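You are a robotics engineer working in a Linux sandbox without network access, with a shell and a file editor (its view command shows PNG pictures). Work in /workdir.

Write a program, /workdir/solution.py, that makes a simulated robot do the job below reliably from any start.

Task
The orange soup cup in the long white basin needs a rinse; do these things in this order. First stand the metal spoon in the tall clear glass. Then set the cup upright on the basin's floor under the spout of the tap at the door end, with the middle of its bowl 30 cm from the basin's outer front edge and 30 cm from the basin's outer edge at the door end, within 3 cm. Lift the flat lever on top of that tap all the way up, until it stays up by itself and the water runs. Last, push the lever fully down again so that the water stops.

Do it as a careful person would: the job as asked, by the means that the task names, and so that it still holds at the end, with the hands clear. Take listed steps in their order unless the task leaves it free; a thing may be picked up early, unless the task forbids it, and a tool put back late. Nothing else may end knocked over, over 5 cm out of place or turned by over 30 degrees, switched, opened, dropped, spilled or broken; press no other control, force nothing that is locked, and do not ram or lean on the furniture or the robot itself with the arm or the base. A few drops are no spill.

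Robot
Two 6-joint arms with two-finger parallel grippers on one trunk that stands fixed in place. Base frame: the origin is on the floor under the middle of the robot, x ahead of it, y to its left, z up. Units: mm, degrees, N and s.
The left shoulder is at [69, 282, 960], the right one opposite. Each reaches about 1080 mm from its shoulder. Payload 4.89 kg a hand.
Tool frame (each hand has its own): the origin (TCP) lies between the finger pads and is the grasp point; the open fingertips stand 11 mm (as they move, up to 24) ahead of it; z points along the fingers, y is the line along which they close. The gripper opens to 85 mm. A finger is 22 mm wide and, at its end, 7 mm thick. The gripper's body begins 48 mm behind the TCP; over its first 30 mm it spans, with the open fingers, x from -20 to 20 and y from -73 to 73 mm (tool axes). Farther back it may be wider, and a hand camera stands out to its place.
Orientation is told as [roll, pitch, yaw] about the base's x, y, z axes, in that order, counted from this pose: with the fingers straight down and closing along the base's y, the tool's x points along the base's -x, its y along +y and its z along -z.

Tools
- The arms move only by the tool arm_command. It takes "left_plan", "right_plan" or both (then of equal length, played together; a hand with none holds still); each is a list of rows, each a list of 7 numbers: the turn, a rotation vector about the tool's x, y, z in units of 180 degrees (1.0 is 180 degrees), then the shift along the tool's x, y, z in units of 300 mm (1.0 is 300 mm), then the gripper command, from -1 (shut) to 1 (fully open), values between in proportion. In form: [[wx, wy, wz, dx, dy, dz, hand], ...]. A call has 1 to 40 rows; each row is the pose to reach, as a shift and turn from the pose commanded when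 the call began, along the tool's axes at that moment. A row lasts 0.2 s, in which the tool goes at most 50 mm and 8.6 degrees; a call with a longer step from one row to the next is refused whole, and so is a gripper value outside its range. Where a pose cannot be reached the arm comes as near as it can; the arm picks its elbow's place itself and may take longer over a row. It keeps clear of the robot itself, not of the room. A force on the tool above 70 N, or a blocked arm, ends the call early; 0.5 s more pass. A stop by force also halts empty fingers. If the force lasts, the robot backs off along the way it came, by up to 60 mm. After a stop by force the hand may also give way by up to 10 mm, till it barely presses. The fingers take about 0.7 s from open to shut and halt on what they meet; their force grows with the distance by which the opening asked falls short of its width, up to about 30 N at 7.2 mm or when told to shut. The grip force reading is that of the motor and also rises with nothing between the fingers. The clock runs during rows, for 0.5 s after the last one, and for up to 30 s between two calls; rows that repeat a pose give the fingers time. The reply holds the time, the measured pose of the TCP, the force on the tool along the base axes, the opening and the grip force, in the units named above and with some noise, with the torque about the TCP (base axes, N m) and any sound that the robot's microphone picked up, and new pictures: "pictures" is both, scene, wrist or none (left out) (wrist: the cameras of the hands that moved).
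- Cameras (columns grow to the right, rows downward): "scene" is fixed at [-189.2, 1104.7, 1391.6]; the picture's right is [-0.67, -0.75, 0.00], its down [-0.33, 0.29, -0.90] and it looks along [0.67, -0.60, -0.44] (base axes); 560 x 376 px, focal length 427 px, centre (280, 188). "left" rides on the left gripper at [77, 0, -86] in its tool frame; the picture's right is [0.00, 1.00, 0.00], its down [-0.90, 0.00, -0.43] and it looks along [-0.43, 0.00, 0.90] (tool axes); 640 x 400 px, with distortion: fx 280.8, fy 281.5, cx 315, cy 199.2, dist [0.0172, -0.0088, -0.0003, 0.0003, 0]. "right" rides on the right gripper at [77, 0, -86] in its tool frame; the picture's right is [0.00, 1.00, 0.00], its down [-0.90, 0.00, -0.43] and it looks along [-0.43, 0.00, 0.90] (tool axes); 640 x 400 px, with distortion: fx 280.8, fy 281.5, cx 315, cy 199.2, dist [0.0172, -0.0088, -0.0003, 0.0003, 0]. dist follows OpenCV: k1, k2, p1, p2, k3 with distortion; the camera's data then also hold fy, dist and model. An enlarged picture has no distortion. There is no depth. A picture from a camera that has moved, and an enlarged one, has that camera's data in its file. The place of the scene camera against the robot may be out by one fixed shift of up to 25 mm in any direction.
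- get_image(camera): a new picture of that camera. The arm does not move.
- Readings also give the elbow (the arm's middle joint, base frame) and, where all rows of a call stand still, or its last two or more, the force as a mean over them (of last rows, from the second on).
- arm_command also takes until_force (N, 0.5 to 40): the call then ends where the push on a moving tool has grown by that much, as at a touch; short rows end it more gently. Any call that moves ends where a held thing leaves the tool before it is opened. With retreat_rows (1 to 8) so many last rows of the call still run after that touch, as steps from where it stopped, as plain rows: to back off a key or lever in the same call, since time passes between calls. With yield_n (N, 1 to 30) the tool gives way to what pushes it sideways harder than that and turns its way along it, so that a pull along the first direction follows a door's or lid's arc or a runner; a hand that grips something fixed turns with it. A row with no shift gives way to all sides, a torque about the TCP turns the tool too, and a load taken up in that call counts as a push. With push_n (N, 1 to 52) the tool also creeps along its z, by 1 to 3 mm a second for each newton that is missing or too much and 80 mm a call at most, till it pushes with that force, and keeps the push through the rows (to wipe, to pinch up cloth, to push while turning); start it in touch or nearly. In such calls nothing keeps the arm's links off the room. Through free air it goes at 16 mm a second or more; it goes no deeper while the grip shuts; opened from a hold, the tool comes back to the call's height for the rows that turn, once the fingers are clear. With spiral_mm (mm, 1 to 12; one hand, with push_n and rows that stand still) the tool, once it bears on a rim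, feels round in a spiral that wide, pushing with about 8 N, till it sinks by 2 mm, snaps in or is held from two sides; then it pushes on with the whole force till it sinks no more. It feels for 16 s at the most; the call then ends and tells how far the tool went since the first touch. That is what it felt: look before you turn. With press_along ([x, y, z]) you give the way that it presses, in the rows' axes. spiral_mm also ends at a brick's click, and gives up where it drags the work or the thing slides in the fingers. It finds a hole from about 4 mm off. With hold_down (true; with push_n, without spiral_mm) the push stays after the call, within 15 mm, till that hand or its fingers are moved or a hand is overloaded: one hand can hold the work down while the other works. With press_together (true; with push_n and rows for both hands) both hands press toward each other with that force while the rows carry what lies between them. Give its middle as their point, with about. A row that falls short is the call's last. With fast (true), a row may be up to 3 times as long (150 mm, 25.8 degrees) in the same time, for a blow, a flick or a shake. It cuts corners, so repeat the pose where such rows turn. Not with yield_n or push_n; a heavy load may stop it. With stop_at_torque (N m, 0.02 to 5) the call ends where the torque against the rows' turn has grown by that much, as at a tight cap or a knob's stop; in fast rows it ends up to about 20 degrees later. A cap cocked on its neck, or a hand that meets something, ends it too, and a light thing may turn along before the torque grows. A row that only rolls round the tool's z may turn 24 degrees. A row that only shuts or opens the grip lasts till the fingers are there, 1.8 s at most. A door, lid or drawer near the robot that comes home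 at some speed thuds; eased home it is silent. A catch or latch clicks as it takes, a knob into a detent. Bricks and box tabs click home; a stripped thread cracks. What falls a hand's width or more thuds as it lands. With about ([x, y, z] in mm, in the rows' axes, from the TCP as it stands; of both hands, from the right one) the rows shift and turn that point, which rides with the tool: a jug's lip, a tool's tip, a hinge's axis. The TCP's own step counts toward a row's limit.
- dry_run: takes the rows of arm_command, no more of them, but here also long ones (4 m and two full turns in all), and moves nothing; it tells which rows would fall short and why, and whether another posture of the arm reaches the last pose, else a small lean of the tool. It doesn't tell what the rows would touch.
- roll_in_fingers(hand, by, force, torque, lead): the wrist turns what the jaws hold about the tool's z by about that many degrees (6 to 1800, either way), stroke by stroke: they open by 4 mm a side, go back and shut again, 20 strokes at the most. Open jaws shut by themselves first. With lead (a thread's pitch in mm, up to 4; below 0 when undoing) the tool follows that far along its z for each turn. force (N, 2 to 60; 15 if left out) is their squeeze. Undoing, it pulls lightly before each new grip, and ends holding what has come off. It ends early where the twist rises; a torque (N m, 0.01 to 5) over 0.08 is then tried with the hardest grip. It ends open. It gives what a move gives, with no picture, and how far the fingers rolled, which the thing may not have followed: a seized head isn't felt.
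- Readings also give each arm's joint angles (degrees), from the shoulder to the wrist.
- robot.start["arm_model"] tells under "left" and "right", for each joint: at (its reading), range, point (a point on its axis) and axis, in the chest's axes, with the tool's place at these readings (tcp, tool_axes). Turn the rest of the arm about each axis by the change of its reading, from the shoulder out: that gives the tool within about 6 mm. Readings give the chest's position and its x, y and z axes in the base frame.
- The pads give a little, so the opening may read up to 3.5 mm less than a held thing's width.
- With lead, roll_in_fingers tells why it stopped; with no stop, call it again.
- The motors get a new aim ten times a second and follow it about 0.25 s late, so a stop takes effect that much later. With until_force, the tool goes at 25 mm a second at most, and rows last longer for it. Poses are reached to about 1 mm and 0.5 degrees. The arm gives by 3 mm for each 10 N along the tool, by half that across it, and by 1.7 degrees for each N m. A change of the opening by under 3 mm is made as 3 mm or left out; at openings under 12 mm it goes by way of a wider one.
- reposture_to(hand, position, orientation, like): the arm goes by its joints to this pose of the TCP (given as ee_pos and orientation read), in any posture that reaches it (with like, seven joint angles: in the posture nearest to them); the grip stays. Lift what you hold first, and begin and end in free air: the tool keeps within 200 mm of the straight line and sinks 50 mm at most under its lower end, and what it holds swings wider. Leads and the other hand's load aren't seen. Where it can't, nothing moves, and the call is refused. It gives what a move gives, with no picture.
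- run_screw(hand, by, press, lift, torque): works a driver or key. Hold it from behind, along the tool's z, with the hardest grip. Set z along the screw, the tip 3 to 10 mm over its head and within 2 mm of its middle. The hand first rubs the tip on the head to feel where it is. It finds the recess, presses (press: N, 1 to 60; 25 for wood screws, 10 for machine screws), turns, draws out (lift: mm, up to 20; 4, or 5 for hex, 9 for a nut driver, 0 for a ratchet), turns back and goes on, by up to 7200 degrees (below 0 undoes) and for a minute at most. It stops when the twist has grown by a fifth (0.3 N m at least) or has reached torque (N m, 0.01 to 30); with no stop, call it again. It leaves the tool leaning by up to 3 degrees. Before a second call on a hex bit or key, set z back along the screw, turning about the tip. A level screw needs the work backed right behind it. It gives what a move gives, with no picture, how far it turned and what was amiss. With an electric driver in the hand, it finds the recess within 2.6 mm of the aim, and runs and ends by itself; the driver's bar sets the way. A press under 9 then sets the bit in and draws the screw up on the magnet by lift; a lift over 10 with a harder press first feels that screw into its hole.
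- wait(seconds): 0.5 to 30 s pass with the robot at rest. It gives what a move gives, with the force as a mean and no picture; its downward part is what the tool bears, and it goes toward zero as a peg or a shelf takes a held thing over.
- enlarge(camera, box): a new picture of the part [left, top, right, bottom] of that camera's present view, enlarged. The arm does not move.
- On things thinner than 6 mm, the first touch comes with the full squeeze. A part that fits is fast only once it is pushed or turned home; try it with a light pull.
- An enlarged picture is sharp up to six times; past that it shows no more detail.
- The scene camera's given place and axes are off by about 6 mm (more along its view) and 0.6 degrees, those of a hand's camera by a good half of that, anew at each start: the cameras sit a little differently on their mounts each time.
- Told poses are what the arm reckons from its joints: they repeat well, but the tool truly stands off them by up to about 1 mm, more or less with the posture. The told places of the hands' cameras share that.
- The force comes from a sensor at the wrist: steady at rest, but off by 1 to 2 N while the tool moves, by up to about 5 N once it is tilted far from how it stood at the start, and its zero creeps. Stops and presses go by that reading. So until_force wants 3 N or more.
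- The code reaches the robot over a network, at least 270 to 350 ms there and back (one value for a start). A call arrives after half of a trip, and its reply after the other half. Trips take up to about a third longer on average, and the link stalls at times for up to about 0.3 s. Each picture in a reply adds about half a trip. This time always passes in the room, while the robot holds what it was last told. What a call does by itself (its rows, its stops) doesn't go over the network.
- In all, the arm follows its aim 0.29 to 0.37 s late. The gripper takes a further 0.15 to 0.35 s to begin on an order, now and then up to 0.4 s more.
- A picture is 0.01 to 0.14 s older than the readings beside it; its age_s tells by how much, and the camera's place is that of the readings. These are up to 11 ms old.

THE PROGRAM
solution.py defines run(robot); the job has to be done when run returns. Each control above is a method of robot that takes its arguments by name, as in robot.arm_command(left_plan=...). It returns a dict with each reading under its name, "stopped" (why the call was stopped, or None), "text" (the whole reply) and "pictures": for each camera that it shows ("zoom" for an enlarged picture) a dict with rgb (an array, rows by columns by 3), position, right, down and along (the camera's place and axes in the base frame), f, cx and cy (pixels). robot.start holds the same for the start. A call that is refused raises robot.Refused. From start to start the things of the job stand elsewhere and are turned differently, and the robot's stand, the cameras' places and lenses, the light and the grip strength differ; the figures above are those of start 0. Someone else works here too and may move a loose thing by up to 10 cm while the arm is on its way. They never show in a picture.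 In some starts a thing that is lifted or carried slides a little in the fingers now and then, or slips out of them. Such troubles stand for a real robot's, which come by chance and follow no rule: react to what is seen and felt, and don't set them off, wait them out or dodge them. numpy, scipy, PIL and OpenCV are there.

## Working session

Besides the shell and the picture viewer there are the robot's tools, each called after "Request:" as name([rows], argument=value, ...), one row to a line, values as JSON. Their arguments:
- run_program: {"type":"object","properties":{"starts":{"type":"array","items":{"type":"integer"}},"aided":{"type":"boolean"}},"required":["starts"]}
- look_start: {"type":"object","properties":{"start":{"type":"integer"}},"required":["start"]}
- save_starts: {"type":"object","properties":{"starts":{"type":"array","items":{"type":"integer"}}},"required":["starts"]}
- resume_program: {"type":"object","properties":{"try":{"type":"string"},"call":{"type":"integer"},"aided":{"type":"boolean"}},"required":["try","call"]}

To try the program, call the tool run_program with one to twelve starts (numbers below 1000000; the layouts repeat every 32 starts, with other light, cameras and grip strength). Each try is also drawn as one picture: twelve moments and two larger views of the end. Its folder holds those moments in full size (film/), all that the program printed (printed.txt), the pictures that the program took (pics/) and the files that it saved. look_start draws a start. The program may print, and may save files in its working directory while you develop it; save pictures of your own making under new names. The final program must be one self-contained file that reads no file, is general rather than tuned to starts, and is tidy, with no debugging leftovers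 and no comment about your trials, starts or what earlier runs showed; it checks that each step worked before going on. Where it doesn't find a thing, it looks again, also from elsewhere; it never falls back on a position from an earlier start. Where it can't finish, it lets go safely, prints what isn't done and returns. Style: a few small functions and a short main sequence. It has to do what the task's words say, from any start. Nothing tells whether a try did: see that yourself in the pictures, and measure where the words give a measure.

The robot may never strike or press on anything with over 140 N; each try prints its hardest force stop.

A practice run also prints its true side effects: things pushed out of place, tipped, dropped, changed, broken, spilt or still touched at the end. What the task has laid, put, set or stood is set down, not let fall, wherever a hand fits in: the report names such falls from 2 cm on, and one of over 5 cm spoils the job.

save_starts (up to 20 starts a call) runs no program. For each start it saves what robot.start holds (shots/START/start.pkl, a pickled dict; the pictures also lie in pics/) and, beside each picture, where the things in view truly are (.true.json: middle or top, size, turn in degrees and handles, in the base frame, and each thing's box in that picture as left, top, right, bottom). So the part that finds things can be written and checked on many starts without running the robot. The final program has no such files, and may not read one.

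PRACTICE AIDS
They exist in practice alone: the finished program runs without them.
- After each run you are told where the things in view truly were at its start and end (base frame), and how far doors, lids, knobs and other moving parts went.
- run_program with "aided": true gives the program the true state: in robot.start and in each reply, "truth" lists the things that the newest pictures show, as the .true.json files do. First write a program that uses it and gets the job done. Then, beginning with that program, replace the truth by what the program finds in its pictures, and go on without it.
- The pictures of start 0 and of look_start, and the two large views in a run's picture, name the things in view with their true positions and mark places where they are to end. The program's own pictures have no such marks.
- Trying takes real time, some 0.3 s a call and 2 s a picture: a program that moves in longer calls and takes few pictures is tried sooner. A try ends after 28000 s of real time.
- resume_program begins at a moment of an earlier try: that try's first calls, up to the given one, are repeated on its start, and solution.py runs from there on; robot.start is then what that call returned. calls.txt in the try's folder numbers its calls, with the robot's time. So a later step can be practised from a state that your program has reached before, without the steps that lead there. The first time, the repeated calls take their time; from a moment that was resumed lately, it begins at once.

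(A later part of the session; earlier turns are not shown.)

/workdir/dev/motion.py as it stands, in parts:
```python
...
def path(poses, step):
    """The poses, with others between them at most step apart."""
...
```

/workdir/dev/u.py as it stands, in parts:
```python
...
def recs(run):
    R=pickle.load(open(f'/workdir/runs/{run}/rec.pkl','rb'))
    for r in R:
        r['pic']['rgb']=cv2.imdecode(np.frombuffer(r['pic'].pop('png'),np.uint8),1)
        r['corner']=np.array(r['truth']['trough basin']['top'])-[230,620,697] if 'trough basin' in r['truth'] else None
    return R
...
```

View /tmp/m.png

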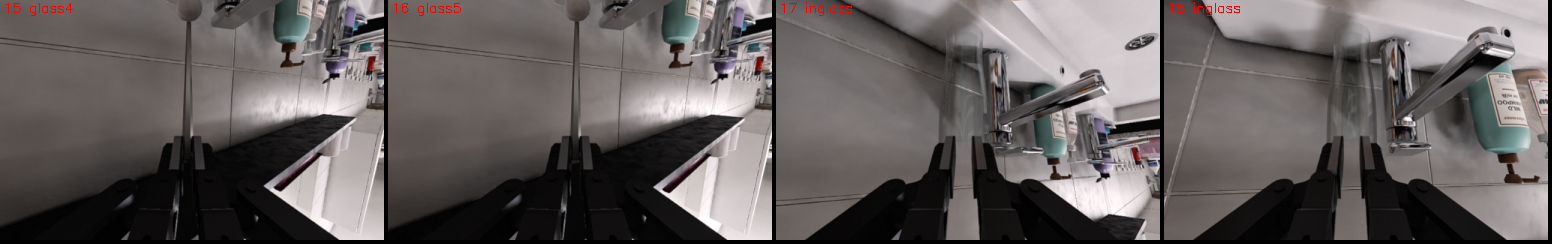

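```bash
cd /workdir && ls -la . dev runs && cat dev/motion.py
```

```text
.:
total 52
drwxr-xr-x  7 agent agent  4096 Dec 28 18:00 .
drwxr-xr-x 22 root  root   4096 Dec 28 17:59 ..
drwxr-xr-x  2 agent agent  4096 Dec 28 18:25 dev
-rw-r--r--  1 agent agent   607 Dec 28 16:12 mont.py
drwxr-xr-x  2 agent agent  4096 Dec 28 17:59 pics
drwxr-xr-x 16 agent agent  4096 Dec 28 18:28 runs
drwxr-xr-x 34 agent agent  4096 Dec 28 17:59 shots
-rw-r--r--  1 agent agent 15914 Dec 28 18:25 solution.py
drwxr-xr-x  3 agent agent  4096 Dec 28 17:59 start0
-rw-r--r--  1 agent agent   771 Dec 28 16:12 tab.py

dev:
total 64
drwxr-xr-x 2 agent agent 4096 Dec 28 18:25 .
drwxr-xr-x 7 agent agent 4096 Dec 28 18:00 ..
-rw-r--r-- 1 agent agent 1261 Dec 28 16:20 e1.py
-rw-r--r-- 1 agent agent 4880 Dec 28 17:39 e2.py
-rw-r--r-- 1 agent agent 5279 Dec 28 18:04 e3.py
-rw-r--r-- 1 agent agent 6538 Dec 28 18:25 e4.py
-rw-r--r-- 1 agent agent 1843 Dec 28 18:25 fake.py
-rw-r--r-- 1 agent agent 1982 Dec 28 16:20 lib0.py
-rw-r--r-- 1 agent agent 7625 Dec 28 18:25 motion.py
-rw-r--r-- 1 agent agent 1751 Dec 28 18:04 rec.py
-rw-r--r-- 1 agent agent  358 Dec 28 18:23 sheet.py
-rw-r--r-- 1 agent agent 3276 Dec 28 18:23 u.py

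runs:
total 64
drwxr-xr-x 16 agent agent 4096 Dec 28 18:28 .
drwxr-xr-x  7 agent agent 4096 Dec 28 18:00 ..
drwxr-xr-x  2 agent agent 4096 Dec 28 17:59 004_start0
drwxr-xr-x  2 agent agent 4096 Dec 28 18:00 005_start0
drwxr-xr-x  2 agent agent 4096 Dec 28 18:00 006_start0
drwxr-xr-x  2 agent agent 4096 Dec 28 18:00 006_start8
drwxr-xr-x  4 agent agent 4096 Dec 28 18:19 007_start21
drwxr-xr-x  4 agent agent 4096 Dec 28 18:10 007_start3
drwxr-xr-x  4 agent agent 4096 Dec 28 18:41 008_start35
drwxr-xr-x  4 agent agent 4096 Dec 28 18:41 008_start40
drwxr-xr-x  4 agent agent 4096 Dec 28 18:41 008_start49
drwxr-xr-x  4 agent agent 4096 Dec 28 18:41 008_start58
drwxr-xr-x  4 agent agent 4096 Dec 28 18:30 008_start65
drwxr-xr-x  4 agent agent 4096 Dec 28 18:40 008_start70
drwxr-xr-x  4 agent agent 4096 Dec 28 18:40 008_start75
drwxr-xr-x  4 agent agent 4096 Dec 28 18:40 008_start79
import cv2
import numpy as np
from scipy.ndimage import map_coordinates
from scipy.optimize import minimize
from scipy.spatial.transform import Rotation

X, Y, Z = np.eye(3)
DOWN = np.diag([-1.0, 1.0, -1.0])

RIM_Z, FLOOR_Z = 778, 698
GOAL = np.array([300.0, 300.0, 0.0])
CUP_RADIUS, CUP_TOP = 58.5, 772
GLASS_TOP = 968
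SPOON_LENGTH = 158
FAR = 3000
BLOCKS = np.array([
    [[515, -FAR, 0], [FAR, FAR, FAR]],        # wall
    [[370, -FAR, 1208], [FAR, FAR, FAR]],     # shelf
    [[315, -FAR, 0], [FAR, -85, FAR]],        # door
    [[252, -300, 1030], [FAR, -115, 1095]],   # door handle
    [[-FAR, 0, 0], [65, FAR, RIM_Z]],         # basin, front wall
    [[0, 0, 0], [FAR, 55, RIM_Z]],            # basin, end wall
    [[400, 0, 0], [FAR, FAR, RIM_Z]],         # basin, ledge
    [[292, 286, 880], [380, 324, 922]],       # spout
    [[380, 286, 895], [460, 324, 932]],
    [[434, 279, 0], [486, 331, 990]],         # tap
    [[372, 257, 970], [440, 315, 988]],       # lever
    [[420, 475, 0], [FAR, FAR, 1040]],        # bottles
], float)
SHOULDER = np.array([60.0, 420.0, 960.0])
HAND = np.array([[0, 0, z, 41] for z in (-130, -165, -200, -235, -265)]
                + [[0, y, z, r] for side in (-1, 1) for y, z, r in [(54 * side, -66, 19), (18 * side, -82, 28)]]
                + [[84, 0, -103, 21], [55, 0, -118, 12], [-44, 0, -96, 21], [-44, 0, -118, 21]], float)
FINGER = [(4, 8, 10), (7, -10, 12), (22, -30, 14)]


class Trouble(Exception):
    """A step did not work."""


def unit(v):
    return v / np.linalg.norm(v, axis=-1, keepdims=True)


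def heading(degrees):
    a = np.radians(degrees)
    return np.stack([np.cos(a), np.sin(a), 0 * a], -1)


def bearing(v):
    return np.degrees(np.arctan2(v[1], v[0]))


def turn(axis, degrees):
    return Rotation.from_rotvec(np.radians(degrees) * axis).as_matrix()


def tool(yaw, lean=0.0):
    """Tool axes with the fingers swung from straight down toward the heading yaw."""
    return turn(Z, yaw) @ turn(Y, -lean) @ DOWN


def swing_and_spin(axes):
    """Split tool axes into a tilt and a spin, the spin within the wrist's range."""
    swing = np.cross(-Z, axes[:, 2])
    swing *= np.degrees(np.arccos(np.clip(-axes[2, 2], -1, 1))) / max(np.linalg.norm(swing), 1e-9)
    spin = bearing(-turn(swing, -1) @ axes[:, 0])
    return np.append(swing, (spin + 212) % 360 - 212)


def path(poses, step):
    """The poses, with others between them at most step apart."""
    rows = [poses[0]]
    for (point, axes), (goal, goal_axes) in zip(poses, poses[1:]):
        a, b = swing_and_spin(axes), swing_and_spin(goal_axes)
        span = np.hypot(np.linalg.norm(b[:3] - a[:3]), b[3] - a[3]) + 0.4 * min(np.linalg.norm(b[:3] - a[:3]), abs(b[3] - a[3]))
        count = int(max(np.linalg.norm(goal - point) / step, span / min(8, step / 3))) + 1
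        for share in np.arange(1, count + 1) / count:
            c = a + share * (b - a)
            rows.append((point + share * (goal - point), turn(c[:3], 1) @ turn(Z, c[3]) @ DOWN))
    return rows


def ways_out(point, axes):
    """Lists of poses that lead from a pose toward the free air over the basin."""
    back, up = point - 100 * axes[:, 2], point + 40 * Z
    free = np.clip(back, [150, 130, 1010], [230, 330, 1060])
    return [[], [(back, axes)], [(up, axes)], [(back, axes), (free, axes)], [(up, axes), (free, axes)]]


class Arm:
    """One arm. A pose is (point, axes), in the base frame at first and then in the basin's."""

    def __init__(self, robot, side):
        self.robot, self.side = robot, side
        self.origin, self.frame = np.zeros(3), np.eye(3)
        self.lens_shift = np.zeros(3)
        self.opening = 85
        self.posts = {}
        self.load = np.zeros((0, 4))
        self.read(robot.start)

    def read(self, reply):
        self.reply = reply
        angles = Rotation.from_euler("xyz", reply[self.side + "_orientation"], degrees=True)
        self.point = (reply[self.side + "_ee_pos"] - self.origin) @ self.frame
        self.axes = self.frame.T @ angles.as_matrix() @ DOWN
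        self.gap = reply[self.side + "_finger_gap"]

    def send(self, poses, **options):
        rows = [[*Rotation.from_matrix(self.axes.T @ axes).as_rotvec() / np.pi,
                 *(point - self.point) @ self.axes / 300, self.opening / 42.5 - 1] for point, axes in poses]
        self.read(self.robot.arm_command(**{self.side + "_plan": np.array(rows).tolist()}, **options))
        return self.reply["stopped"]

    def move(self, *poses, step=45):
        """Go straight through the poses."""
        rows = path([(self.point, self.axes), *poses], step)[1:]
        for part in np.array_split(np.arange(len(rows)), len(rows) // 22 + 1):
            if self.send([rows[i] for i in part]):
                raise Trouble(self.reply["stopped"])

    def feel(self, *poses, force, step=5):
        """Go slowly through the poses; True if a touch ended the move."""
        rows = path([(self.point, self.axes), *poses], step)[1:]
        return any(self.send(rows[i:i + 40], until_force=force) for i in range(0, len(rows), 40))

    def go(self, goal, step=45):
        """Go to a pose by the shortest way that keeps clear of the room."""
        here = (self.point, self.axes)
        needed = min(15, self.clearance([here]) - 2, self.clearance([goal]) - 2)
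        ways = [[here, *out, *back[::-1], goal] for out in ways_out(*here) for back in ways_out(*goal)]
        for way in sorted(ways, key=lambda way: len(path(way, step))):
            if self.clearance(way) >= needed:
                return self.move(*way[1:], step=step)
        raise Trouble("there is no free way for the hand")

    def grip(self, opening):
        self.opening = opening
        self.send([(self.point, self.axes)])

    def look(self, pose=None):
        if pose:
            self.go(pose)
        return self.robot.get_image(camera=self.side)["pictures"][self.side]

    def clearance(self, poses):
        """Least distance from hand, wrist and load to the fixtures and posts along the poses."""
        points, axes = map(np.array, zip(*path(poses, 25)))
        half = max(self.opening, 7) / 2
        hand = np.vstack([HAND, self.load] + [[0, side * (half + y), z, r] for side in (-1, 1) for y, z, r in FINGER])
        wrist = points - 242 * axes[:, :, 2]
        reach = (wrist - (SHOULDER - self.origin) @ self.frame).T[:2]
        aside = heading(bearing(reach) + np.degrees(np.arcsin(134 / np.hypot(*reach))) + 90)
        knuckle = wrist + 100 * unit(np.cross(aside, axes[:, :, 2]))
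        balls = np.concatenate([points[:, None] + hand[:, :3] @ axes.transpose(0, 2, 1),
                                knuckle[:, None] + np.array([[0], [50], [100], [147]]) * aside[:, None]], 1)
        outside = np.maximum(BLOCKS[:, 0] - balls[:, :, None], balls[:, :, None] - BLOCKS[:, 1])
        gaps = np.linalg.norm(np.maximum(outside, 0), axis=3).min(2)
        for top, radius in self.posts.values():
            beside = np.linalg.norm((balls - top)[..., :2], axis=2) - radius
            gaps = np.minimum(gaps, np.hypot(np.maximum(beside, 0), np.maximum(balls[..., 2] - top[2], 0)))
        return (gaps - np.append(hand[:, 3], [44] * 4)).min()

    def roomiest(self, ways, enough=20):
        """The first of these lists of poses that has enough room, or else the one with the most."""
        ways = [way for way in ways if all(-190 < swing_and_spin(axes)[3] < 125 for _, axes in way)]
        rooms = [min(self.clearance(way), enough) for way in ways]
        if not rooms or max(rooms) < 2:
            raise Trouble("there is no room for the hand")
        return ways[np.argmax(rooms)]
```

```bash
cd /workdir && cat dev/e4.py dev/rec.py dev/u.py dev/sheet.py dev/fake.py
```

```text
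V=lambda *a:np.array(a,float)
def run(robot):
    arm,other=Arm(robot,'left'),Arm(robot,'right')
    def look(label,pose=None):
        robot.label=label; return arm.look(pose)
    def spoon():
        s=robot.T['spoon'];t=np.radians(s['tilt']);d=heading(s['yaw'])*np.cos(t)-Z*np.sin(t)
        return s['centre']-arm.origin-79*d,d
    def inhand():
        s=robot.T['spoon'];print('   INHAND',((s['centre']-arm.origin-arm.point)@arm.axes).round(1),s['foot_top_z'],s['tilt'],'spoon' in robot.seen)
    def cup():
        c=robot.T['soup cup'];p=c['centre']-arm.origin-17*heading(c['yaw']+18);p[2]=CUP_TOP;arm.posts['cup']=(p,60);return p,c['yaw']
    def glass():
        g=robot.T['tall glass']['centre']-arm.origin;g[2]=GLASS_TOP;arm.posts['glass']=(g,38);return g
    other.move((np.minimum(other.point,[400,FAR,FAR]),other.axes),(V(400,-330,1290),tool(0)))
    arm.move((np.minimum(arm.point,[430,FAR,FAR]),arm.axes),(V(380,0,1120),tool(-90)));look('basin')
    arm.origin=np.array(robot.T['trough basin']['top'])-[230,620,697];arm.read(arm.reply)
    look('fingers',(V(120,200,950),tool(0,-10)))
    look('glass',(V(290,70,1000),tool(15,48)))
    look('glass',(V(290,190,1000),tool(-10,48)));glass()
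    for attempt in range(4):
        try:
            arm.opening=85;arm.load=np.zeros((0,4))
            look('floor',(V(280,280,1010),tool(0,-5)))
            look('floor',(V(290,110,1010),tool(0,-5)))
            look('floor',(V(190,190,1010),tool(0,8)))
            e,d=spoon();tilt=robot.T['spoon']['tilt'];print('   SPOON',e.round(),d.round(2),tilt,'CUP',cup(),'GLASS',glass())
            if tilt>60 or e[2]<690: return
            a,END=(45,V(-3,0,10)) if tilt>20 else (90-tilt,V(0,0,20.5))
            Q=tool(bearing(-d),tilt+a-90);tcp=e-Q@END
            arm.opening=30
            look('spoon',(tcp-100*Q[:,2]+45*Q[:,1]+25*Q[:,0],Q))
            look('spoon',(tcp-100*Q[:,2]-45*Q[:,1]+25*Q[:,0],Q))
            look('spoon',(tcp-40*Q[:,2],Q))
            if np.linalg.norm(spoon()[0]-e)>4: print('   ## spoon moved',spoon());continue
            if tilt>20: arm.move((tcp,Q),step=12)
            else: arm.grip(16);print(arm.feel((tcp-8*Z,Q),force=4));arm.move((arm.point+1.5*Z,Q))
            arm.grip(0);look('held');inhand()
            D=V(np.sin(np.radians(a)),0,np.cos(np.radians(a)))
            arm.move((tcp+90*Z,Q),step=18);inhand()
            arm.load=np.array([[*(END+k*D),8] for k in range(30,160,20)])
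            arm.go((V(270,130,990),tool(5,a+5)),step=30);look('held');inhand()
            def entry(yaw,depth):
                lean=max(a,np.interp(depth,[0,40,90,160],[75,70,57,45]));Q=tool(yaw,lean)
                return G+np.interp(depth,[0,40,90,150],[-4,-10,-8,6] if a<60 else [0,0,0,0])*heading(yaw)-Q@(END+(158-depth)*D),Q
            for again in range(3):
                G=glass();load=arm.load
                ways=[[entry(yaw,x) for x in np.linspace(-25,162 if a<60 else 142,9)] for yaw in (0,10,-10,20,-20,30,40,50)]
                arm.load=np.zeros((0,4));arm.posts.pop('glass');way=arm.roomiest(ways);print('   clear',arm.clearance(way),bearing(way[0][1][:,2]));arm.load=load;glass()
                yaw=bearing(way[0][1][:,2]);u=heading(yaw)
                for side in (-1,1):
                    c=[[(G-r*heading(yaw+side*w)+45*Z,tool(yaw+side*w*.3,50 if a<60 else 60))] for w in (25,15,5) for r in (130,160)]
                    look('glass2',arm.roomiest(c)[0]);inhand()
                if np.linalg.norm(G-glass())>3: print('   ## glass moved');continue
                p,Q=way[0]
                look('glass3',(p-85*u-45*Z,Q));inhand()
                if np.linalg.norm(G-glass())>3: print('   ## glass moved');continue
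                break
            arm.move((p-70*u,Q),*way[:3],step=20);look('glass4');inhand()
            if np.linalg.norm(G-glass())>3: print('   ## glass moved late');return
            arm.move(*way[3:],step=12);look('glass5');inhand()
            if arm.gap>3: break
        except Trouble as t:
            print('   ## TROUBLE',t);look('lost');print('   ## lost',spoon(),robot.T['spoon'],'spoon' in robot.seen)
            if 'left the tool' not in str(t): return
    else: return
    arm.grip(12);arm.load=np.zeros((0,4))
    arm.move((arm.point+35*Z-8*u,arm.axes),step=12)
    look('inglass',(G-140*u+35*Z,tool(yaw,48)));print('   SPOON',robot.T['spoon'])
    look('inglass',arm.roomiest([[(G-140*heading(yaw+w)+35*Z,tool(yaw+w,48))] for w in (25,-25)])[0])
    for attempt in range(4):
        arm.opening=85
        look('cup',(V(290,200,990),tool(0,0)))
        C,hy=cup();sh=GOAL-C;sh[2]=0;print('   CUP',C)
        if np.linalg.norm(sh)<12: break
        arm.opening=40;ways=[]
        for phi in (180,195,165,210,150,225,135,300,120,315,100,330,270):
          if abs((phi-hy+180)%360-180)<35: continue
          for lean in (25,15,-25,-15,35,-35):
            for flip in (-90,90):
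                Q=tool(phi+flip,lean);tcp=C+56*heading(phi)+2*Q[:,2]
                ways.append([(tcp-70*Q[:,2],Q),(tcp,Q),(tcp+12*Z,Q),(tcp+12*Z+sh,Q),(tcp+sh,Q),(tcp+sh-70*Q[:,2],Q)])
        arm.posts.pop('cup');way=arm.roomiest(ways[:72],14);print('   clear',arm.clearance(way),swing_and_spin(way[0][1]));cup()
        look('cup2',way[0])
        if np.linalg.norm(cup()[0]-C)>4: continue
        Q=way[0][1]
        arm.move((way[1][0]-35*Q[:,2],Q),step=20);arm.feel(way[1],force=6);arm.grip(0)
        try:
            arm.move(way[2],step=4);arm.move(way[3],step=12);look('cup3')
            arm.feel((way[4][0]-8*Z,Q),force=5,step=3)
        except Trouble as t: print('   ## TROUBLE',t);look('lost')
        arm.grip(30);arm.move((arm.point-70*Q[:,2],Q),step=20);cup()
    P=V(471,309.4,967);u=-heading(22)
    def arc(th,rad,h):
        th=np.radians(th);return P+(rad*np.cos(th)-h*np.sin(th))*u+(rad*np.sin(th)+h*np.cos(th))*Z
    A=(V(320,250,1050),tool(22,30));B=(V(300,225,990),tool(35,40))
    arm.opening=85;look('leverA0',A);look('leverB0',B)
    Q=tool(22,78);tip=Q@[-11,0,23.5];arm.opening=0
    arm.go((arc(0,135,0)-tip,Q))
    arm.move((arc(0,82,0)-tip,Q),step=15)
    arm.feel(*[(arc(th,82,8)-tip,Q) for th in range(0,35,4)],force=15)
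    arm.move((arm.point+30*u-10*Z,Q),(arm.point+70*u-10*Z,Q),step=25)
    arm.opening=85;look('leverB1',B);look('leverA1',A)
    Q=tool(22,50);tip=Q@[11,0,23.5];arm.opening=0
    arm.move((arc(28,130,40)-tip,Q),(arc(28,82,30)-tip,Q))
    arm.feel(*[(arc(th,82,15)-tip,Q) for th in range(28,-6,-4)],force=15)
    arm.move((arm.point+30*Z,Q),step=15);arm.opening=85;look('leverA2',A);look('leverB2',B)

# ---- development recorder
import pickle, contextlib, traceback
class Rec:
    def __init__(s, robot):
        s._r=robot; s.start=robot.start; s.Refused=robot.Refused; s.pics=[]; s.T={}; s.last=robot.start; s.label=''; s.up(robot.start)
    def up(s,r):
        s.seen={t['name']:t for t in r.get('truth',[])}
        for n,t in s.seen.items():
            if n in ('tall glass','soup cup') and n in s.T and np.linalg.norm(np.subtract(t['centre'],s.T[n]['centre']))>2.5: print('   ## moved',n,s.T[n]['centre'],'->',t['centre'],t['yaw'],t['tilt'])
        s.T.update(s.seen)
    def __getattr__(s,name):
        def call(**kw):
            r=getattr(s._r,name)(**kw); s.up(r)
            if 'left_ee_pos' in r:
                s.last=r
                print('  .',name[:3],r['t'],r['left_ee_pos'],r['left_orientation'],'F',r['left_wrist_force'],'gap',r['left_finger_gap'],'elb',r['left_elbow'][0],r['right_elbow'][0],(r['stopped'] or '')[:90],[l for l in r['text'].split('\n') if not l.startswith(('left','right','t:','chest','stopped','pictures'))] or '')
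            for c,p in r.get('pictures',{}).items():
                q=dict(p); q['png']=cv2.imencode('.png',q.pop('rgb'))[1].tobytes()
                s.pics.append(dict(cam=c,pic=q,label=s.label,truth=dict(s.T),seen=list(s.seen),reading={k:v for k,v in s.last.items() if k.startswith(('left_','right_','t')) and k not in('text','truth')}))
                print('  # pic',len(s.pics)-1,s.label)
            return r
        return call
_run=run
def run(robot):
    rec=Rec(robot)
    with open('log.txt','w') as f, contextlib.redirect_stdout(f):
        try: _run(rec)
        except Exception: traceback.print_exc(file=f); raise
        finally: pickle.dump(rec.pics,open('rec.pkl','wb'))
import json,cv2,numpy as np,pickle,glob
def load(f):
    f=f[:-4] if f.endswith('.png') else f
    p=json.load(open(f+'.json'))
    p={k:(np.array(v) if isinstance(v,list) else v) for k,v in p.items()}
    p['rgb']=cv2.imread(f+'.png')[:,:,::-1].copy();return p
def proj(p,X):
    d=np.asarray(X,float)-p['position'];z=d@p['along'];x=d@p['right']/z;y=d@p['down']/z
    if 'dist' in p:
        k1,k2,p1,p2,k3=p['dist'];r=x*x+y*y;g=1+r*(k1+r*(k2+r*k3))
        x,y=x*g+2*p1*x*y+p2*(r+2*x*x),y*g+p1*(r+2*y*y)+2*p2*x*y
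    return np.stack([p['cx']+p['f']*x,p['cy']+p.get('fy',p['f'])*y],-1)
def rect(p,O,A,B,ar,br,s=3,grid=10,gain=1):
    a=np.arange(ar[0],ar[1],1/s);b=np.arange(br[1],br[0],-1/s)
    X=np.array(O,float)+a[None,:,None]*np.array(A)+b[:,None,None]*np.array(B)
    uv=proj(p,X).astype(np.float32)-0.5
    im=cv2.remap(p['rgb'][:,:,::-1].copy(),uv[...,0],uv[...,1],cv2.INTER_CUBIC)
    if gain!=1: im=np.clip((im-im.mean())*gain+128,0,255).astype(np.uint8)
    if grid:
        ov=im.copy()
        for v in range(int(np.ceil(ar[0]/grid))*grid,int(ar[1]),grid):
            x=int((v-ar[0])*s);cv2.line(ov,(x,0),(x,9999),(0,255,255),1)
        for v in range(int(np.ceil(br[0]/grid))*grid,int(br[1]),grid):
            y=int((br[1]-v)*s);cv2.line(ov,(0,y),(9999,y),(0,255,255),1)
        im=cv2.addWeighted(im,.8,ov,.2,0)
        for v in range(int(np.ceil(ar[0]/grid/2))*grid*2,int(ar[1]),2*grid): cv2.putText(im,str(v),(int((v-ar[0])*s),10),0,.35,(0,0,255),1)
        for v in range(int(np.ceil(br[0]/grid/2))*grid*2,int(br[1]),2*grid): cv2.putText(im,str(v),(0,int((br[1]-v)*s)),0,.35,(0,0,255),1)
    return im
def hcat(ims):
    h=max(i.shape[0] for i in ims)
    return np.hstack([np.pad(i,((0,h-i.shape[0]),(0,4),(0,0))) for i in ims])
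def vcat(ims):
    w=max(i.shape[1] for i in ims)
    return np.vstack([np.pad(i,((0,4),(0,w-i.shape[1]),(0,0))) for i in ims])
def tile(ims,c): return vcat([hcat(ims[i:i+c]) for i in range(0,len(ims),c)])
def ray(p,uv):
    uv=np.asarray(uv,float).reshape(-1,1,2)
    K=np.array([[p['f'],0,p['cx']],[0,p.get('fy',p['f']),p['cy']],[0,0,1]])
    n=cv2.undistortPoints(uv,K,p.get('dist',np.zeros(5))).reshape(-1,2)
    d=n[:,:1]*p['right']+n[:,1:]*p['down']+p['along'];return d/np.linalg.norm(d,axis=1,keepdims=True)
def tri(obs):
    A=np.zeros((3,3));b=np.zeros(3)
    for p,uv in obs:
        d=ray(p,uv)[0];M=np.eye(3)-np.outer(d,d);A+=M;b+=M@p['position']
    X=np.linalg.solve(A,b);return X.round(1),[np.round(proj(p,X)-uv,1) for p,uv in obs]
def true_of(s):
    T={}
    for c in ('scene','right','left'):
        for t in json.load(open(f'/workdir/shots/{s}/pics/000_{c}.true.json'))['things']: T[t['name']]=t
    return T
def corner(s): return np.array(true_of(s)['trough basin']['top'])-[230,620,697]
def recs(run):
    R=pickle.load(open(f'/workdir/runs/{run}/rec.pkl','rb'))
    for r in R:
        r['pic']['rgb']=cv2.imdecode(np.frombuffer(r['pic'].pop('png'),np.uint8),1)
        r['corner']=np.array(r['truth']['trough basin']['top'])-[230,620,697] if 'trough basin' in r['truth'] else None
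    return R
def lab(im,t,sc=1):
    im=im.copy()
    if sc!=1: im=cv2.resize(im,None,fx=sc,fy=sc,interpolation=cv2.INTER_AREA if sc<1 else cv2.INTER_CUBIC)
    cv2.putText(im,str(t),(3,12),0,.45,(0,0,255),1);return im
import sys;sys.path.insert(0,'/workdir/dev')
from u import *
R=recs(sys.argv[1]);sc=float(sys.argv[2]);c=int(sys.argv[3])
idx=[int(a) for a in sys.argv[4:]] or range(len(R))
cv2.imwrite('/tmp/m.png',tile([lab(R[i]['pic']['rgb'][:,:,::-1],f"{i} {R[i]['label']}",sc) for i in idx],c))
print([(i,r['label']) for i,r in enumerate(R)] if len(sys.argv)<5 else '')
# kinematic stand-in for checking plans offline (truth only, no pictures)
import sys,json,pickle,numpy as np,runpy,time,os
from scipy.spatial.transform import Rotation as Rot
sys.path.insert(0,'/workdir/dev');from u import true_of
D=np.diag([-1.,1,-1])
class Fake:
    class Refused(Exception): pass
    def __init__(s,n):
        s.start=pickle.load(open(f'/workdir/shots/{n}/start.pkl','rb'));s.start['truth']=list(true_of(n).values());s.r=dict(s.start);s.r['pictures']={};s.r['text']=''
    def arm_command(s,**kw):
        for side in('left','right'):
            if side+'_plan' not in kw: continue
            rows=np.array(kw[side+'_plan']);assert len(rows)<=40
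            P=np.vstack([np.zeros(3),rows[:,3:6]*300]);Rr=Rot.from_rotvec(np.vstack([np.zeros(3),rows[:,:3]*np.pi]))
            assert np.linalg.norm(np.diff(P,axis=0),axis=1).max()<=50 and np.degrees((Rr[:-1].inv()*Rr[1:]).magnitude()).max()<=8.6,np.degrees((Rr[:-1].inv()*Rr[1:]).magnitude())
            R=Rot.from_euler('xyz',s.r[side+'_orientation'],degrees=True).as_matrix()@D
            s.r[side+'_ee_pos']=(s.r[side+'_ee_pos']+R@P[-1]).round(1).tolist()
            s.r[side+'_orientation']=Rot.from_matrix(R@Rr[-1].as_matrix()@D).as_euler('xyz',degrees=True).round(2).tolist()
            s.r[side+'_finger_gap']=max(7,(rows[-1,6]+1)*42.5);s.r['t']=round(s.r['t']+.2*len(rows)+.85,1)
        return dict(s.r)
    def get_image(s,camera): s.r['t']+=.5;return {'pictures':{camera:{'rgb':np.zeros((4,4,3),np.uint8)}},'truth':s.r['truth']}
if __name__=='__main__':
    os.makedirs('/tmp/fk',exist_ok=True);os.chdir('/tmp/fk')
    for n in map(int,sys.argv[1:]):
        t=time.time();f=Fake(n);runpy.run_path('/workdir/solution.py')['run'](f)
        print(n,f.r['t'],round(time.time()-t,1),[l.strip()[:60] for l in open('log.txt') if 'clear' in l or '##' in l][:3])
```

```bash
cd /workdir && cut -c1-330 runs/008_start75/log.txt | sed -n 25,75p; ls runs/008_start75; cat runs/008_start75/calls.txt | sed -n 25,50p | cut -c1-200
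```

```text
  # pic 10 held
   INHAND [53.4 -0.5 66.7] [706.0, 805.0] 37 True
  . arm 37.3 [468.7, -57.1, 903.7] [0.0, 8.0, -109.0] F [-0.6, -0.6, -0.9] gap 6.7 elb 201.1 -67.0  
   INHAND [53.7 -0.  66.8] [795.0, 895.0] 37 True
  . arm 41.8 [450.3, -39.8, 989.1] [0.1, -50.0, 5.1] F [1.3, -0.8, 0.0] gap 6.7 elb 139.0 -67.0  
  # pic 11 held
   INHAND [53.6  0.2 66.9] [826.0, 984.0] 95 True
   clear 19.22395970856048 40.0
  . arm 44.4 [510.4, 16.3, 1012.8] [-0.2, -49.8, 32.5] F [-0.2, -2.1, -0.4] gap 6.7 elb 151.9 -67.0  
  # pic 12 glass2
   INHAND [53.2  1.1 66.8] [850.0, 1007.0] 95 True
  . arm 46.4 [561.1, -56.8, 1013.0] [0.4, -49.9, 44.2] F [-0.5, -1.2, -0.6] gap 6.7 elb 210.9 -67.0  
  # pic 13 glass2
   INHAND [53.   0.4 67.5] [850.0, 1008.0] 95 True
  . arm 48.5 [489.3, -72.6, 1081.4] [-0.4, -75.3, 40.5] F [0.5, -1.9, 0.0] gap 6.7 elb 172.1 -67.0  
  # pic 14 glass3
   INHAND [54.3  0.1 66.6] [943.0, 1082.0] 120 True
  . arm 51.3 [542.0, -28.8, 1125.6] [-0.5, -75.1, 40.3] F [0.5, -2.1, -0.3] gap 6.7 elb 173.9 -67.0  
  # pic 15 glass4
   INHAND [53.4 -0.4 66.3] [987.0, 1126.0] 120 True
  . arm 52.9 [543.4, -27.9, 1123.7] [-0.4, -75.1, 40.2] F [0.4, -2.1, 0.1] gap 6.7 elb 173.9 -67.0  
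  # pic 16 glass5
   INHAND [53.3  0.7 66.7] [985.0, 1124.0] 120 True
  . arm 55.5 [543.4, -27.9, 1123.9] [0.1, -74.5, 39.7] F [0.6, -2.0, 0.2] gap 12.0 elb 174.0 -67.0  ['heard: thud, thud']
  . arm 57.0 [537.2, -33.1, 1158.5] [0.1, -74.5, 39.6] F [0.5, -2.0, -0.1] gap 12.0 elb 165.9 -67.0  
  . arm 58.7 [529.4, -40.2, 1002.7] [-0.3, -48.3, 40.7] F [-0.5, -1.2, 0.2] gap 12.0 elb 186.9 -67.0  
  # pic 17 inglass
   SPOON {'name': 'spoon', 'centre': [442.0, -92.0, 706.0], 'size': [158.0, 22.0, 6.0], 'yaw': -2.0, 'tilt': 179, 'foot_top_z': [702.0, 709.0]}
  . arm 61.3 [501.1, 14.7, 1003.6] [0.0, -48.0, 14.7] F [0.4, -1.5, -0.1] gap 12.0 elb 140.1 -67.0  
  # pic 18 inglass
  . arm 64.3 [469.4, 29.3, 990.2] [0.0, 0.1, 0.3] F [0.0, -0.1, -0.1] gap 84.8 elb 130.1 -67.0  
  # pic 19 cup
   CUP [309. 196. 772.]
   clear 14.662689277693161 [ 2.50000000e+01 -5.55111512e-15  0.00000000e+00  9.00000000e+01]
  . arm 68.3 [432.9, -2.8, 833.5] [0.1, -24.9, 89.7] F [-1.1, -0.5, -0.1] gap 39.9 elb 219.0 -67.0  
  # pic 20 cup2
  . arm 70.1 [433.5, 12.4, 802.0] [0.2, -24.9, 89.7] F [-0.9, -0.7, -0.3] gap 39.9 elb 230.0 -67.0  
  . arm 72.4 [433.0, 27.2, 769.9] [0.0, -25.3, 90.3] F [-0.8, -0.5, 0.0] gap 39.9 elb 242.1 -67.0  
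   ## moved soup cup [489.0, 9.0, 736.0] -> [484.0, 14.0, 737.0] -103.0 1
  . arm 74.1 [432.5, 27.3, 769.8] [0.2, -25.3, 90.2] F [-0.1, -1.0, 0.3] gap 8.0 elb 242.1 -67.0  
   ## moved soup cup [484.0, 14.0, 737.0] -> [485.0, 13.0, 750.0] -103.0 2
  . arm 75.8 [432.6, 26.7, 782.6] [-0.2, -25.0, 89.9] F [-1.0, -0.6, -3.6] gap 8.0 elb 235.0 -67.0  
   ## moved soup cup [485.0, 13.0, 750.0] -> [476.0, 117.0, 749.0] -103.0 2
  . arm 78.5 [423.6, 131.3, 781.9] [-0.2, -25.0, 89.9] F [-0.6, -0.6, -3.1] gap 8.0 elb 214.0 -67.0  
  # pic 21 cup3
   ## moved soup cup [476.0, 117.0, 749.0] -> [476.0, 117.0, 735.0] -103.0 2
  . arm 81.3 [424.0, 131.2, 767.6] [-0.1, -24.9, 90.3] F [-0.9, -0.4, -2.9] gap 8.0 elb 224.1 -67.0 stopped in row 7 (left hand): the force on the tool changed by as much as was asked; the c 
  . arm 82.8 [424.0, 131.1, 767.7] [-0.1, -24.9, 90.3] F [-1.0, -0.7, 0.1] gap 30.4 elb 224.1 -67.0  
  . arm 84.5 [424.4, 100.9, 831.2] [0.2, -25.0, 90.0] F [-1.0, -0.2, -0.4] gap 30.4 elb 191.2 -67.0  
  . arm 88.0 [469.8, 30.0, 989.5] [0.1, 0.0, 0.2] F [-0.1, 0.4, -0.6] gap 85.3 elb 130.9 -67.0  
  # pic 22 cup
calls.txt
film
film.png
log.txt
pics
printed.txt
rec.pkl
solution.py
25 37.3 s arm_command
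26 41.8 s arm_command
27 42.1 s get_image
28 44.4 s arm_command
29 44.7 s get_image
30 46.4 s arm_command
31 46.7 s get_image
32 48.5 s arm_command
33 48.8 s get_image
34 51.3 s arm_command
35 51.6 s get_image
36 52.9 s arm_command
37 53.2 s get_image
38 55.5 s arm_command
39 57.0 s arm_command
40 58.7 s arm_command
41 59.0 s get_image
42 61.3 s arm_command
43 61.6 s get_image
44 64.3 s arm_command
45 64.5 s get_image
46 68.3 s arm_command
47 68.6 s get_image
48 70.1 s arm_command
49 72.4 s arm_command
50 74.1 s arm_command
```

```bash
cd /workdir && python3 -c "
import sys;sys.path.insert(0,'dev')
from u import *
for s in (75,70,79):
  R=recs('008_start%d'%s)
  for i in (14,15,16):
    r=R[i];print(s,i,r['label'],r['corner'],r['truth']['tall glass']['centre'],r['reading'])
"; grep -n "clear" runs/008_start*/log.txt | cut -c1-100
```

```text
75 14 glass3 [ 180. -170.    0.] [636.0, 50.0, 873.0] {'t': 48.5, 'left_ee_pos': [489.3, -72.6, 1081.4], 'left_orientation': [-0.4, -75.3, 40.5], 'left_wrist_force': [0.5, -1.9, 0.0], 'left_wrist_torque': [0.1, 0.03, 0.24], 'left_finger_gap': 6.7, 'left_grip_force': 42.9, 'left_joint angles': [57.6, 31.2, 0.0, 79.0, 83.3, 163.4, 118.0], 'left_elbow': [172.1, 230.0, 1323.9], 'right_ee_pos': [399.6, -329.9, 1289.9], 'right_orientation': [0.0, 0.1, 0.1], 'right_wrist_force': [-0.4, -0.4, 0.2], 'right_wrist_torque': [0.07, -0.05, 0.01], 'right_finger_gap': 85.3, 'right_grip_force': 0.1, 'right_joint angles': [-7.6, -17.7, 0.0, 82.4, 64.6, 90.0, -7.6], 'right_elbow': [-67.0, -396.1, 1364.9]}
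75 15 glass4 [ 180. -170.    0.] [636.0, 50.0, 873.0] {'t': 51.3, 'left_ee_pos': [542.0, -28.8, 1125.6], 'left_orientation': [-0.5, -75.1, 40.3], 'left_wrist_force': [0.5, -2.1, -0.3], 'left_wrist_torque': [0.13, -0.01, 0.25], 'left_finger_gap': 6.7, 'left_grip_force': 42.8, 'left_joint angles': [51.7, 26.9, 0.0, 84.3, 105.7, 165.0, 95.8], 'left_elbow': [173.9, 264.8, 1339.2], 'right_ee_pos': [399.6, -329.7, 1290.0], 'right_orientation': [0.0, 0.1, 0.1], 'right_wrist_force': [-0.5, 0.1, 0.6], 'right_wrist_torque': [-0.01, -0.05, 0.01], 'right_finger_gap': 85.3, 'right_grip_force': 0.0, 'right_joint angles': [-7.5, -17.7, 0.0, 82.4, 64.7, 90.0, -7.6], 'right_elbow': [-67.0, -396.1, 1364.9]}
75 16 glass5 [ 180. -170.    0.] [636.0, 50.0, 873.0] {'t': 52.9, 'left_ee_pos': [543.4, -27.9, 1123.7], 'left_orientation': [-0.4, -75.1, 40.2], 'left_wrist_force': [0.4, -2.1, 0.1], 'left_wrist_torque': [0.09, 0.03, 0.24], 'left_finger_gap': 6.7, 'left_grip_force': 42.0, 'left_joint angles': [51.5, 26.9, 0.0, 84.7, 106.9, 165.0, 95.0], 'left_elbow': [173.9, 264.8, 1339.2], 'right_ee_pos': [399.6, -329.8, 1290.0], 'right_orientation': [0.0, 0.1, 0.1], 'right_wrist_force': [-0.7, 0.0, 0.5], 'right_wrist_torque': [0.02, -0.08, 0.01], 'right_finger_gap': 85.3, 'right_grip_force': 0.0, 'right_joint angles': [-7.6, -17.7, 0.0, 82.4, 64.7, 90.0, -7.6], 'right_elbow': [-67.0, -396.1, 1364.9]}
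70 14 glass3 [ 230. -120.    0.] [682.0, -51.0, 873.0] {'t': 50.8, 'left_ee_pos': [490.3, -50.9, 1080.9], 'left_orientation': [-1.7, -75.0, 1.7], 'left_wrist_force': [-2.8, -1.0, 0.3], 'left_wrist_torque': [0.05, -0.04, 0.13], 'left_finger_gap': 6.7, 'left_grip_force': 32.9, 'left_joint angles': [52.1, 26.2, 0.0, 111.3, 204.0, 139.7, 18.8], 'left_elbow': [170.0, 266.7, 1340.9], 'right_ee_pos': [400.0, -329.7, 1290.3], 'right_orientation': [0.0, 0.0, -0.1], 'right_wrist_force': [-0.8, 0.0, -0.5], 'right_wrist_torque': [0.01, -0.11, 0.0], 'right_finger_gap': 85.1, 'right_grip_force': 0.0, 'right_joint angles': [-7.5, -17.7, 0.0, 82.4, 64.7, 90.0, -7.5], 'right_elbow': [-66.9, -396.0, 1365.0]}
70 15 glass4 [ 230. -120.    0.] [682.0, -51.0, 873.0] {'t': 54.5, 'left_ee_pos': [602.5, -50.6, 1089.3], 'left_orientation': [1.0, -72.5, -1.1], 'left_wrist_force': [-2.9, -0.9, -0.3], 'left_wrist_torque': [0.03, -0.15, 0.14], 'left_finger_gap': 6.7, 'left_grip_force': 32.0, 'left_joint angles': [42.8, 30.1, 0.0, 100.9, 197.9, 130.4, 15.2], 'left_elbow': [212.1, 270.0, 1327.8], 'right_ee_pos': [400.1, -329.8, 1290.4], 'right_orientation': [0.0, 0.0, -0.1], 'right_wrist_force': [-0.7, -0.5, -0.6], 'right_wrist_torque': [0.07, -0.1, 0.0], 'right_finger_gap': 85.1, 'right_grip_force': 0.0, 'right_joint angles': [-7.5, -17.7, 0.0, 82.4, 64.7, 90.0, -7.5], 'right_elbow': [-66.9, -396.0, 1365.0]}
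70 16 glass5 [ 230. -120.    0.] [682.0, -51.0, 873.0] {'t': 59.2, 'left_ee_pos': [678.4, -52.0, 968.4], 'left_orientation': [-0.2, -44.7, 0.3], 'left_wrist_force': [-1.3, -0.8, -0.1], 'left_wrist_torque': [0.05, -0.11, 0.09], 'left_finger_gap': 6.7, 'left_grip_force': 32.8, 'left_joint angles': [34.6, 34.8, 0.0, 91.3, 165.3, 113.5, 26.3], 'left_elbow': [255.9, 275.7, 1309.1], 'right_ee_pos': [400.1, -329.9, 1290.3], 'right_orientation': [0.0, 0.0, -0.1], 'right_wrist_force': [-0.8, -0.3, -0.8], 'right_wrist_torque': [0.03, -0.11, 0.0], 'right_finger_gap': 85.1, 'right_grip_force': 0.1, 'right_joint angles': [-7.5, -17.7, 0.0, 82.4, 64.7, 90.0, -7.5], 'right_elbow': [-66.9, -396.0, 1365.0]}
79 14 glass3 [ 180. -220.    0.] [650.0, -123.0, 873.0] {'t': 48.7, 'left_ee_pos': [459.8, -122.1, 1081.3], 'left_orientation': [0.7, -74.7, -0.7], 'left_wrist_force': [-1.2, 2.1, 0.6], 'left_wrist_torque': [-0.13, 0.09, -0.34], 'left_finger_gap': 7.2, 'left_grip_force': 24.9, 'left_joint angles': [59.3, 30.8, 0.0, 102.3, 194.9, 146.1, 23.8], 'left_elbow': [165.0, 229.1, 1325.0], 'right_ee_pos': [399.9, -330.0, 1290.2], 'right_orientation': [0.0, 0.0, 0.0], 'right_wrist_force': [0.2, 0.2, 0.1], 'right_wrist_torque': [-0.02, 0.05, 0.0], 'right_finger_gap': 85.2, 'right_grip_force': 0.0, 'right_joint angles': [-7.6, -17.7, 0.0, 82.4, 64.7, 90.0, -7.5], 'right_elbow': [-67.1, -395.9, 1365.2]}
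79 15 glass4 [ 180. -220.    0.] [650.0, -123.0, 873.0] {'t': 52.3, 'left_ee_pos': [570.3, -123.2, 1089.9], 'left_orientation': [-0.6, -72.3, 0.6], 'left_wrist_force': [-1.4, 2.6, 0.6], 'left_wrist_torque': [-0.17, 0.07, -0.39], 'left_finger_gap': 7.2, 'left_grip_force': 24.8, 'left_joint angles': [50.1, 34.3, 0.0, 92.9, 190.7, 137.0, 20.2], 'left_elbow': [208.0, 232.0, 1311.1], 'right_ee_pos': [399.9, -330.0, 1290.2], 'right_orientation': [0.0, 0.0, 0.0], 'right_wrist_force': [0.3, 0.3, 0.1], 'right_wrist_torque': [-0.03, 0.06, 0.0], 'right_finger_gap': 85.2, 'right_grip_force': 0.1, 'right_joint angles': [-7.6, -17.7, 0.0, 82.4, 64.7, 90.0, -7.5], 'right_elbow': [-67.1, -395.9, 1365.2]}
79 16 glass5 [ 180. -220.    0.] [650.0, -123.0, 873.0] {'t': 56.9, 'left_ee_pos': [646.1, -123.3, 968.9], 'left_orientation': [0.2, -45.2, -0.1], 'left_wrist_force': [-1.3, 1.2, 0.8], 'left_wrist_torque': [-0.16, -0.02, -0.14], 'left_finger_gap': 7.2, 'left_grip_force': 24.7, 'left_joint angles': [41.4, 38.2, 0.0, 85.0, 160.2, 118.1, 31.8], 'left_elbow': [253.1, 241.0, 1294.1], 'right_ee_pos': [399.9, -330.0, 1290.2], 'right_orientation': [0.0, 0.0, 0.0], 'right_wrist_force': [0.1, 0.3, 0.1], 'right_wrist_torque': [-0.04, 0.04, -0.01], 'right_finger_gap': 85.2, 'right_grip_force': 0.1, 'right_joint angles': [-7.6, -17.7, 0.0, 82.4, 64.7, 90.0, -7.5], 'right_elbow': [-67.1, -395.9, 1365.2]}
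runs/008_start35/log.txt:32:   clear 20.535533905932766 0.0
runs/008_start35/log.txt:58:   clear 14.662689277693161 [ 2.50000000e+01 -5.55111512e-15  0.00000000
runs/008_start40/log.txt:32:   clear 6.419562671782995 50.00000000000001
runs/008_start40/log.txt:58:   clear 14.662689277693161 [ 2.50000000e+01 -5.55111512e-15  0.00000000
runs/008_start49/log.txt:32:   clear 47.0 0.0
runs/008_start49/log.txt:58:   clear 14.662689277693161 [ 2.50000000e+01 -5.55111512e-15  0.00000000
runs/008_start58/log.txt:32:   clear 55.533925975432524 0.0
runs/008_start58/log.txt:58:   clear 14.662689277693161 [ 2.50000000e+01 -5.55111512e-15  0.00000000
runs/008_start70/log.txt:32:   clear 50.535533905932766 0.0
runs/008_start70/log.txt:58:   clear 14.662689277693161 [ 2.50000000e+01 -5.55111512e-15  0.00000000
runs/008_start75/log.txt:32:   clear 19.22395970856048 40.0
runs/008_start75/log.txt:58:   clear 14.662689277693161 [ 2.50000000e+01 -5.55111512e-15  0.00000000
runs/008_start79/log.txt:32:   clear 32.535533905932766 0.0
runs/008_start79/log.txt:58:   clear 14.662689277693161 [ 2.50000000e+01 -5.55111512e-15  0.00000000
```

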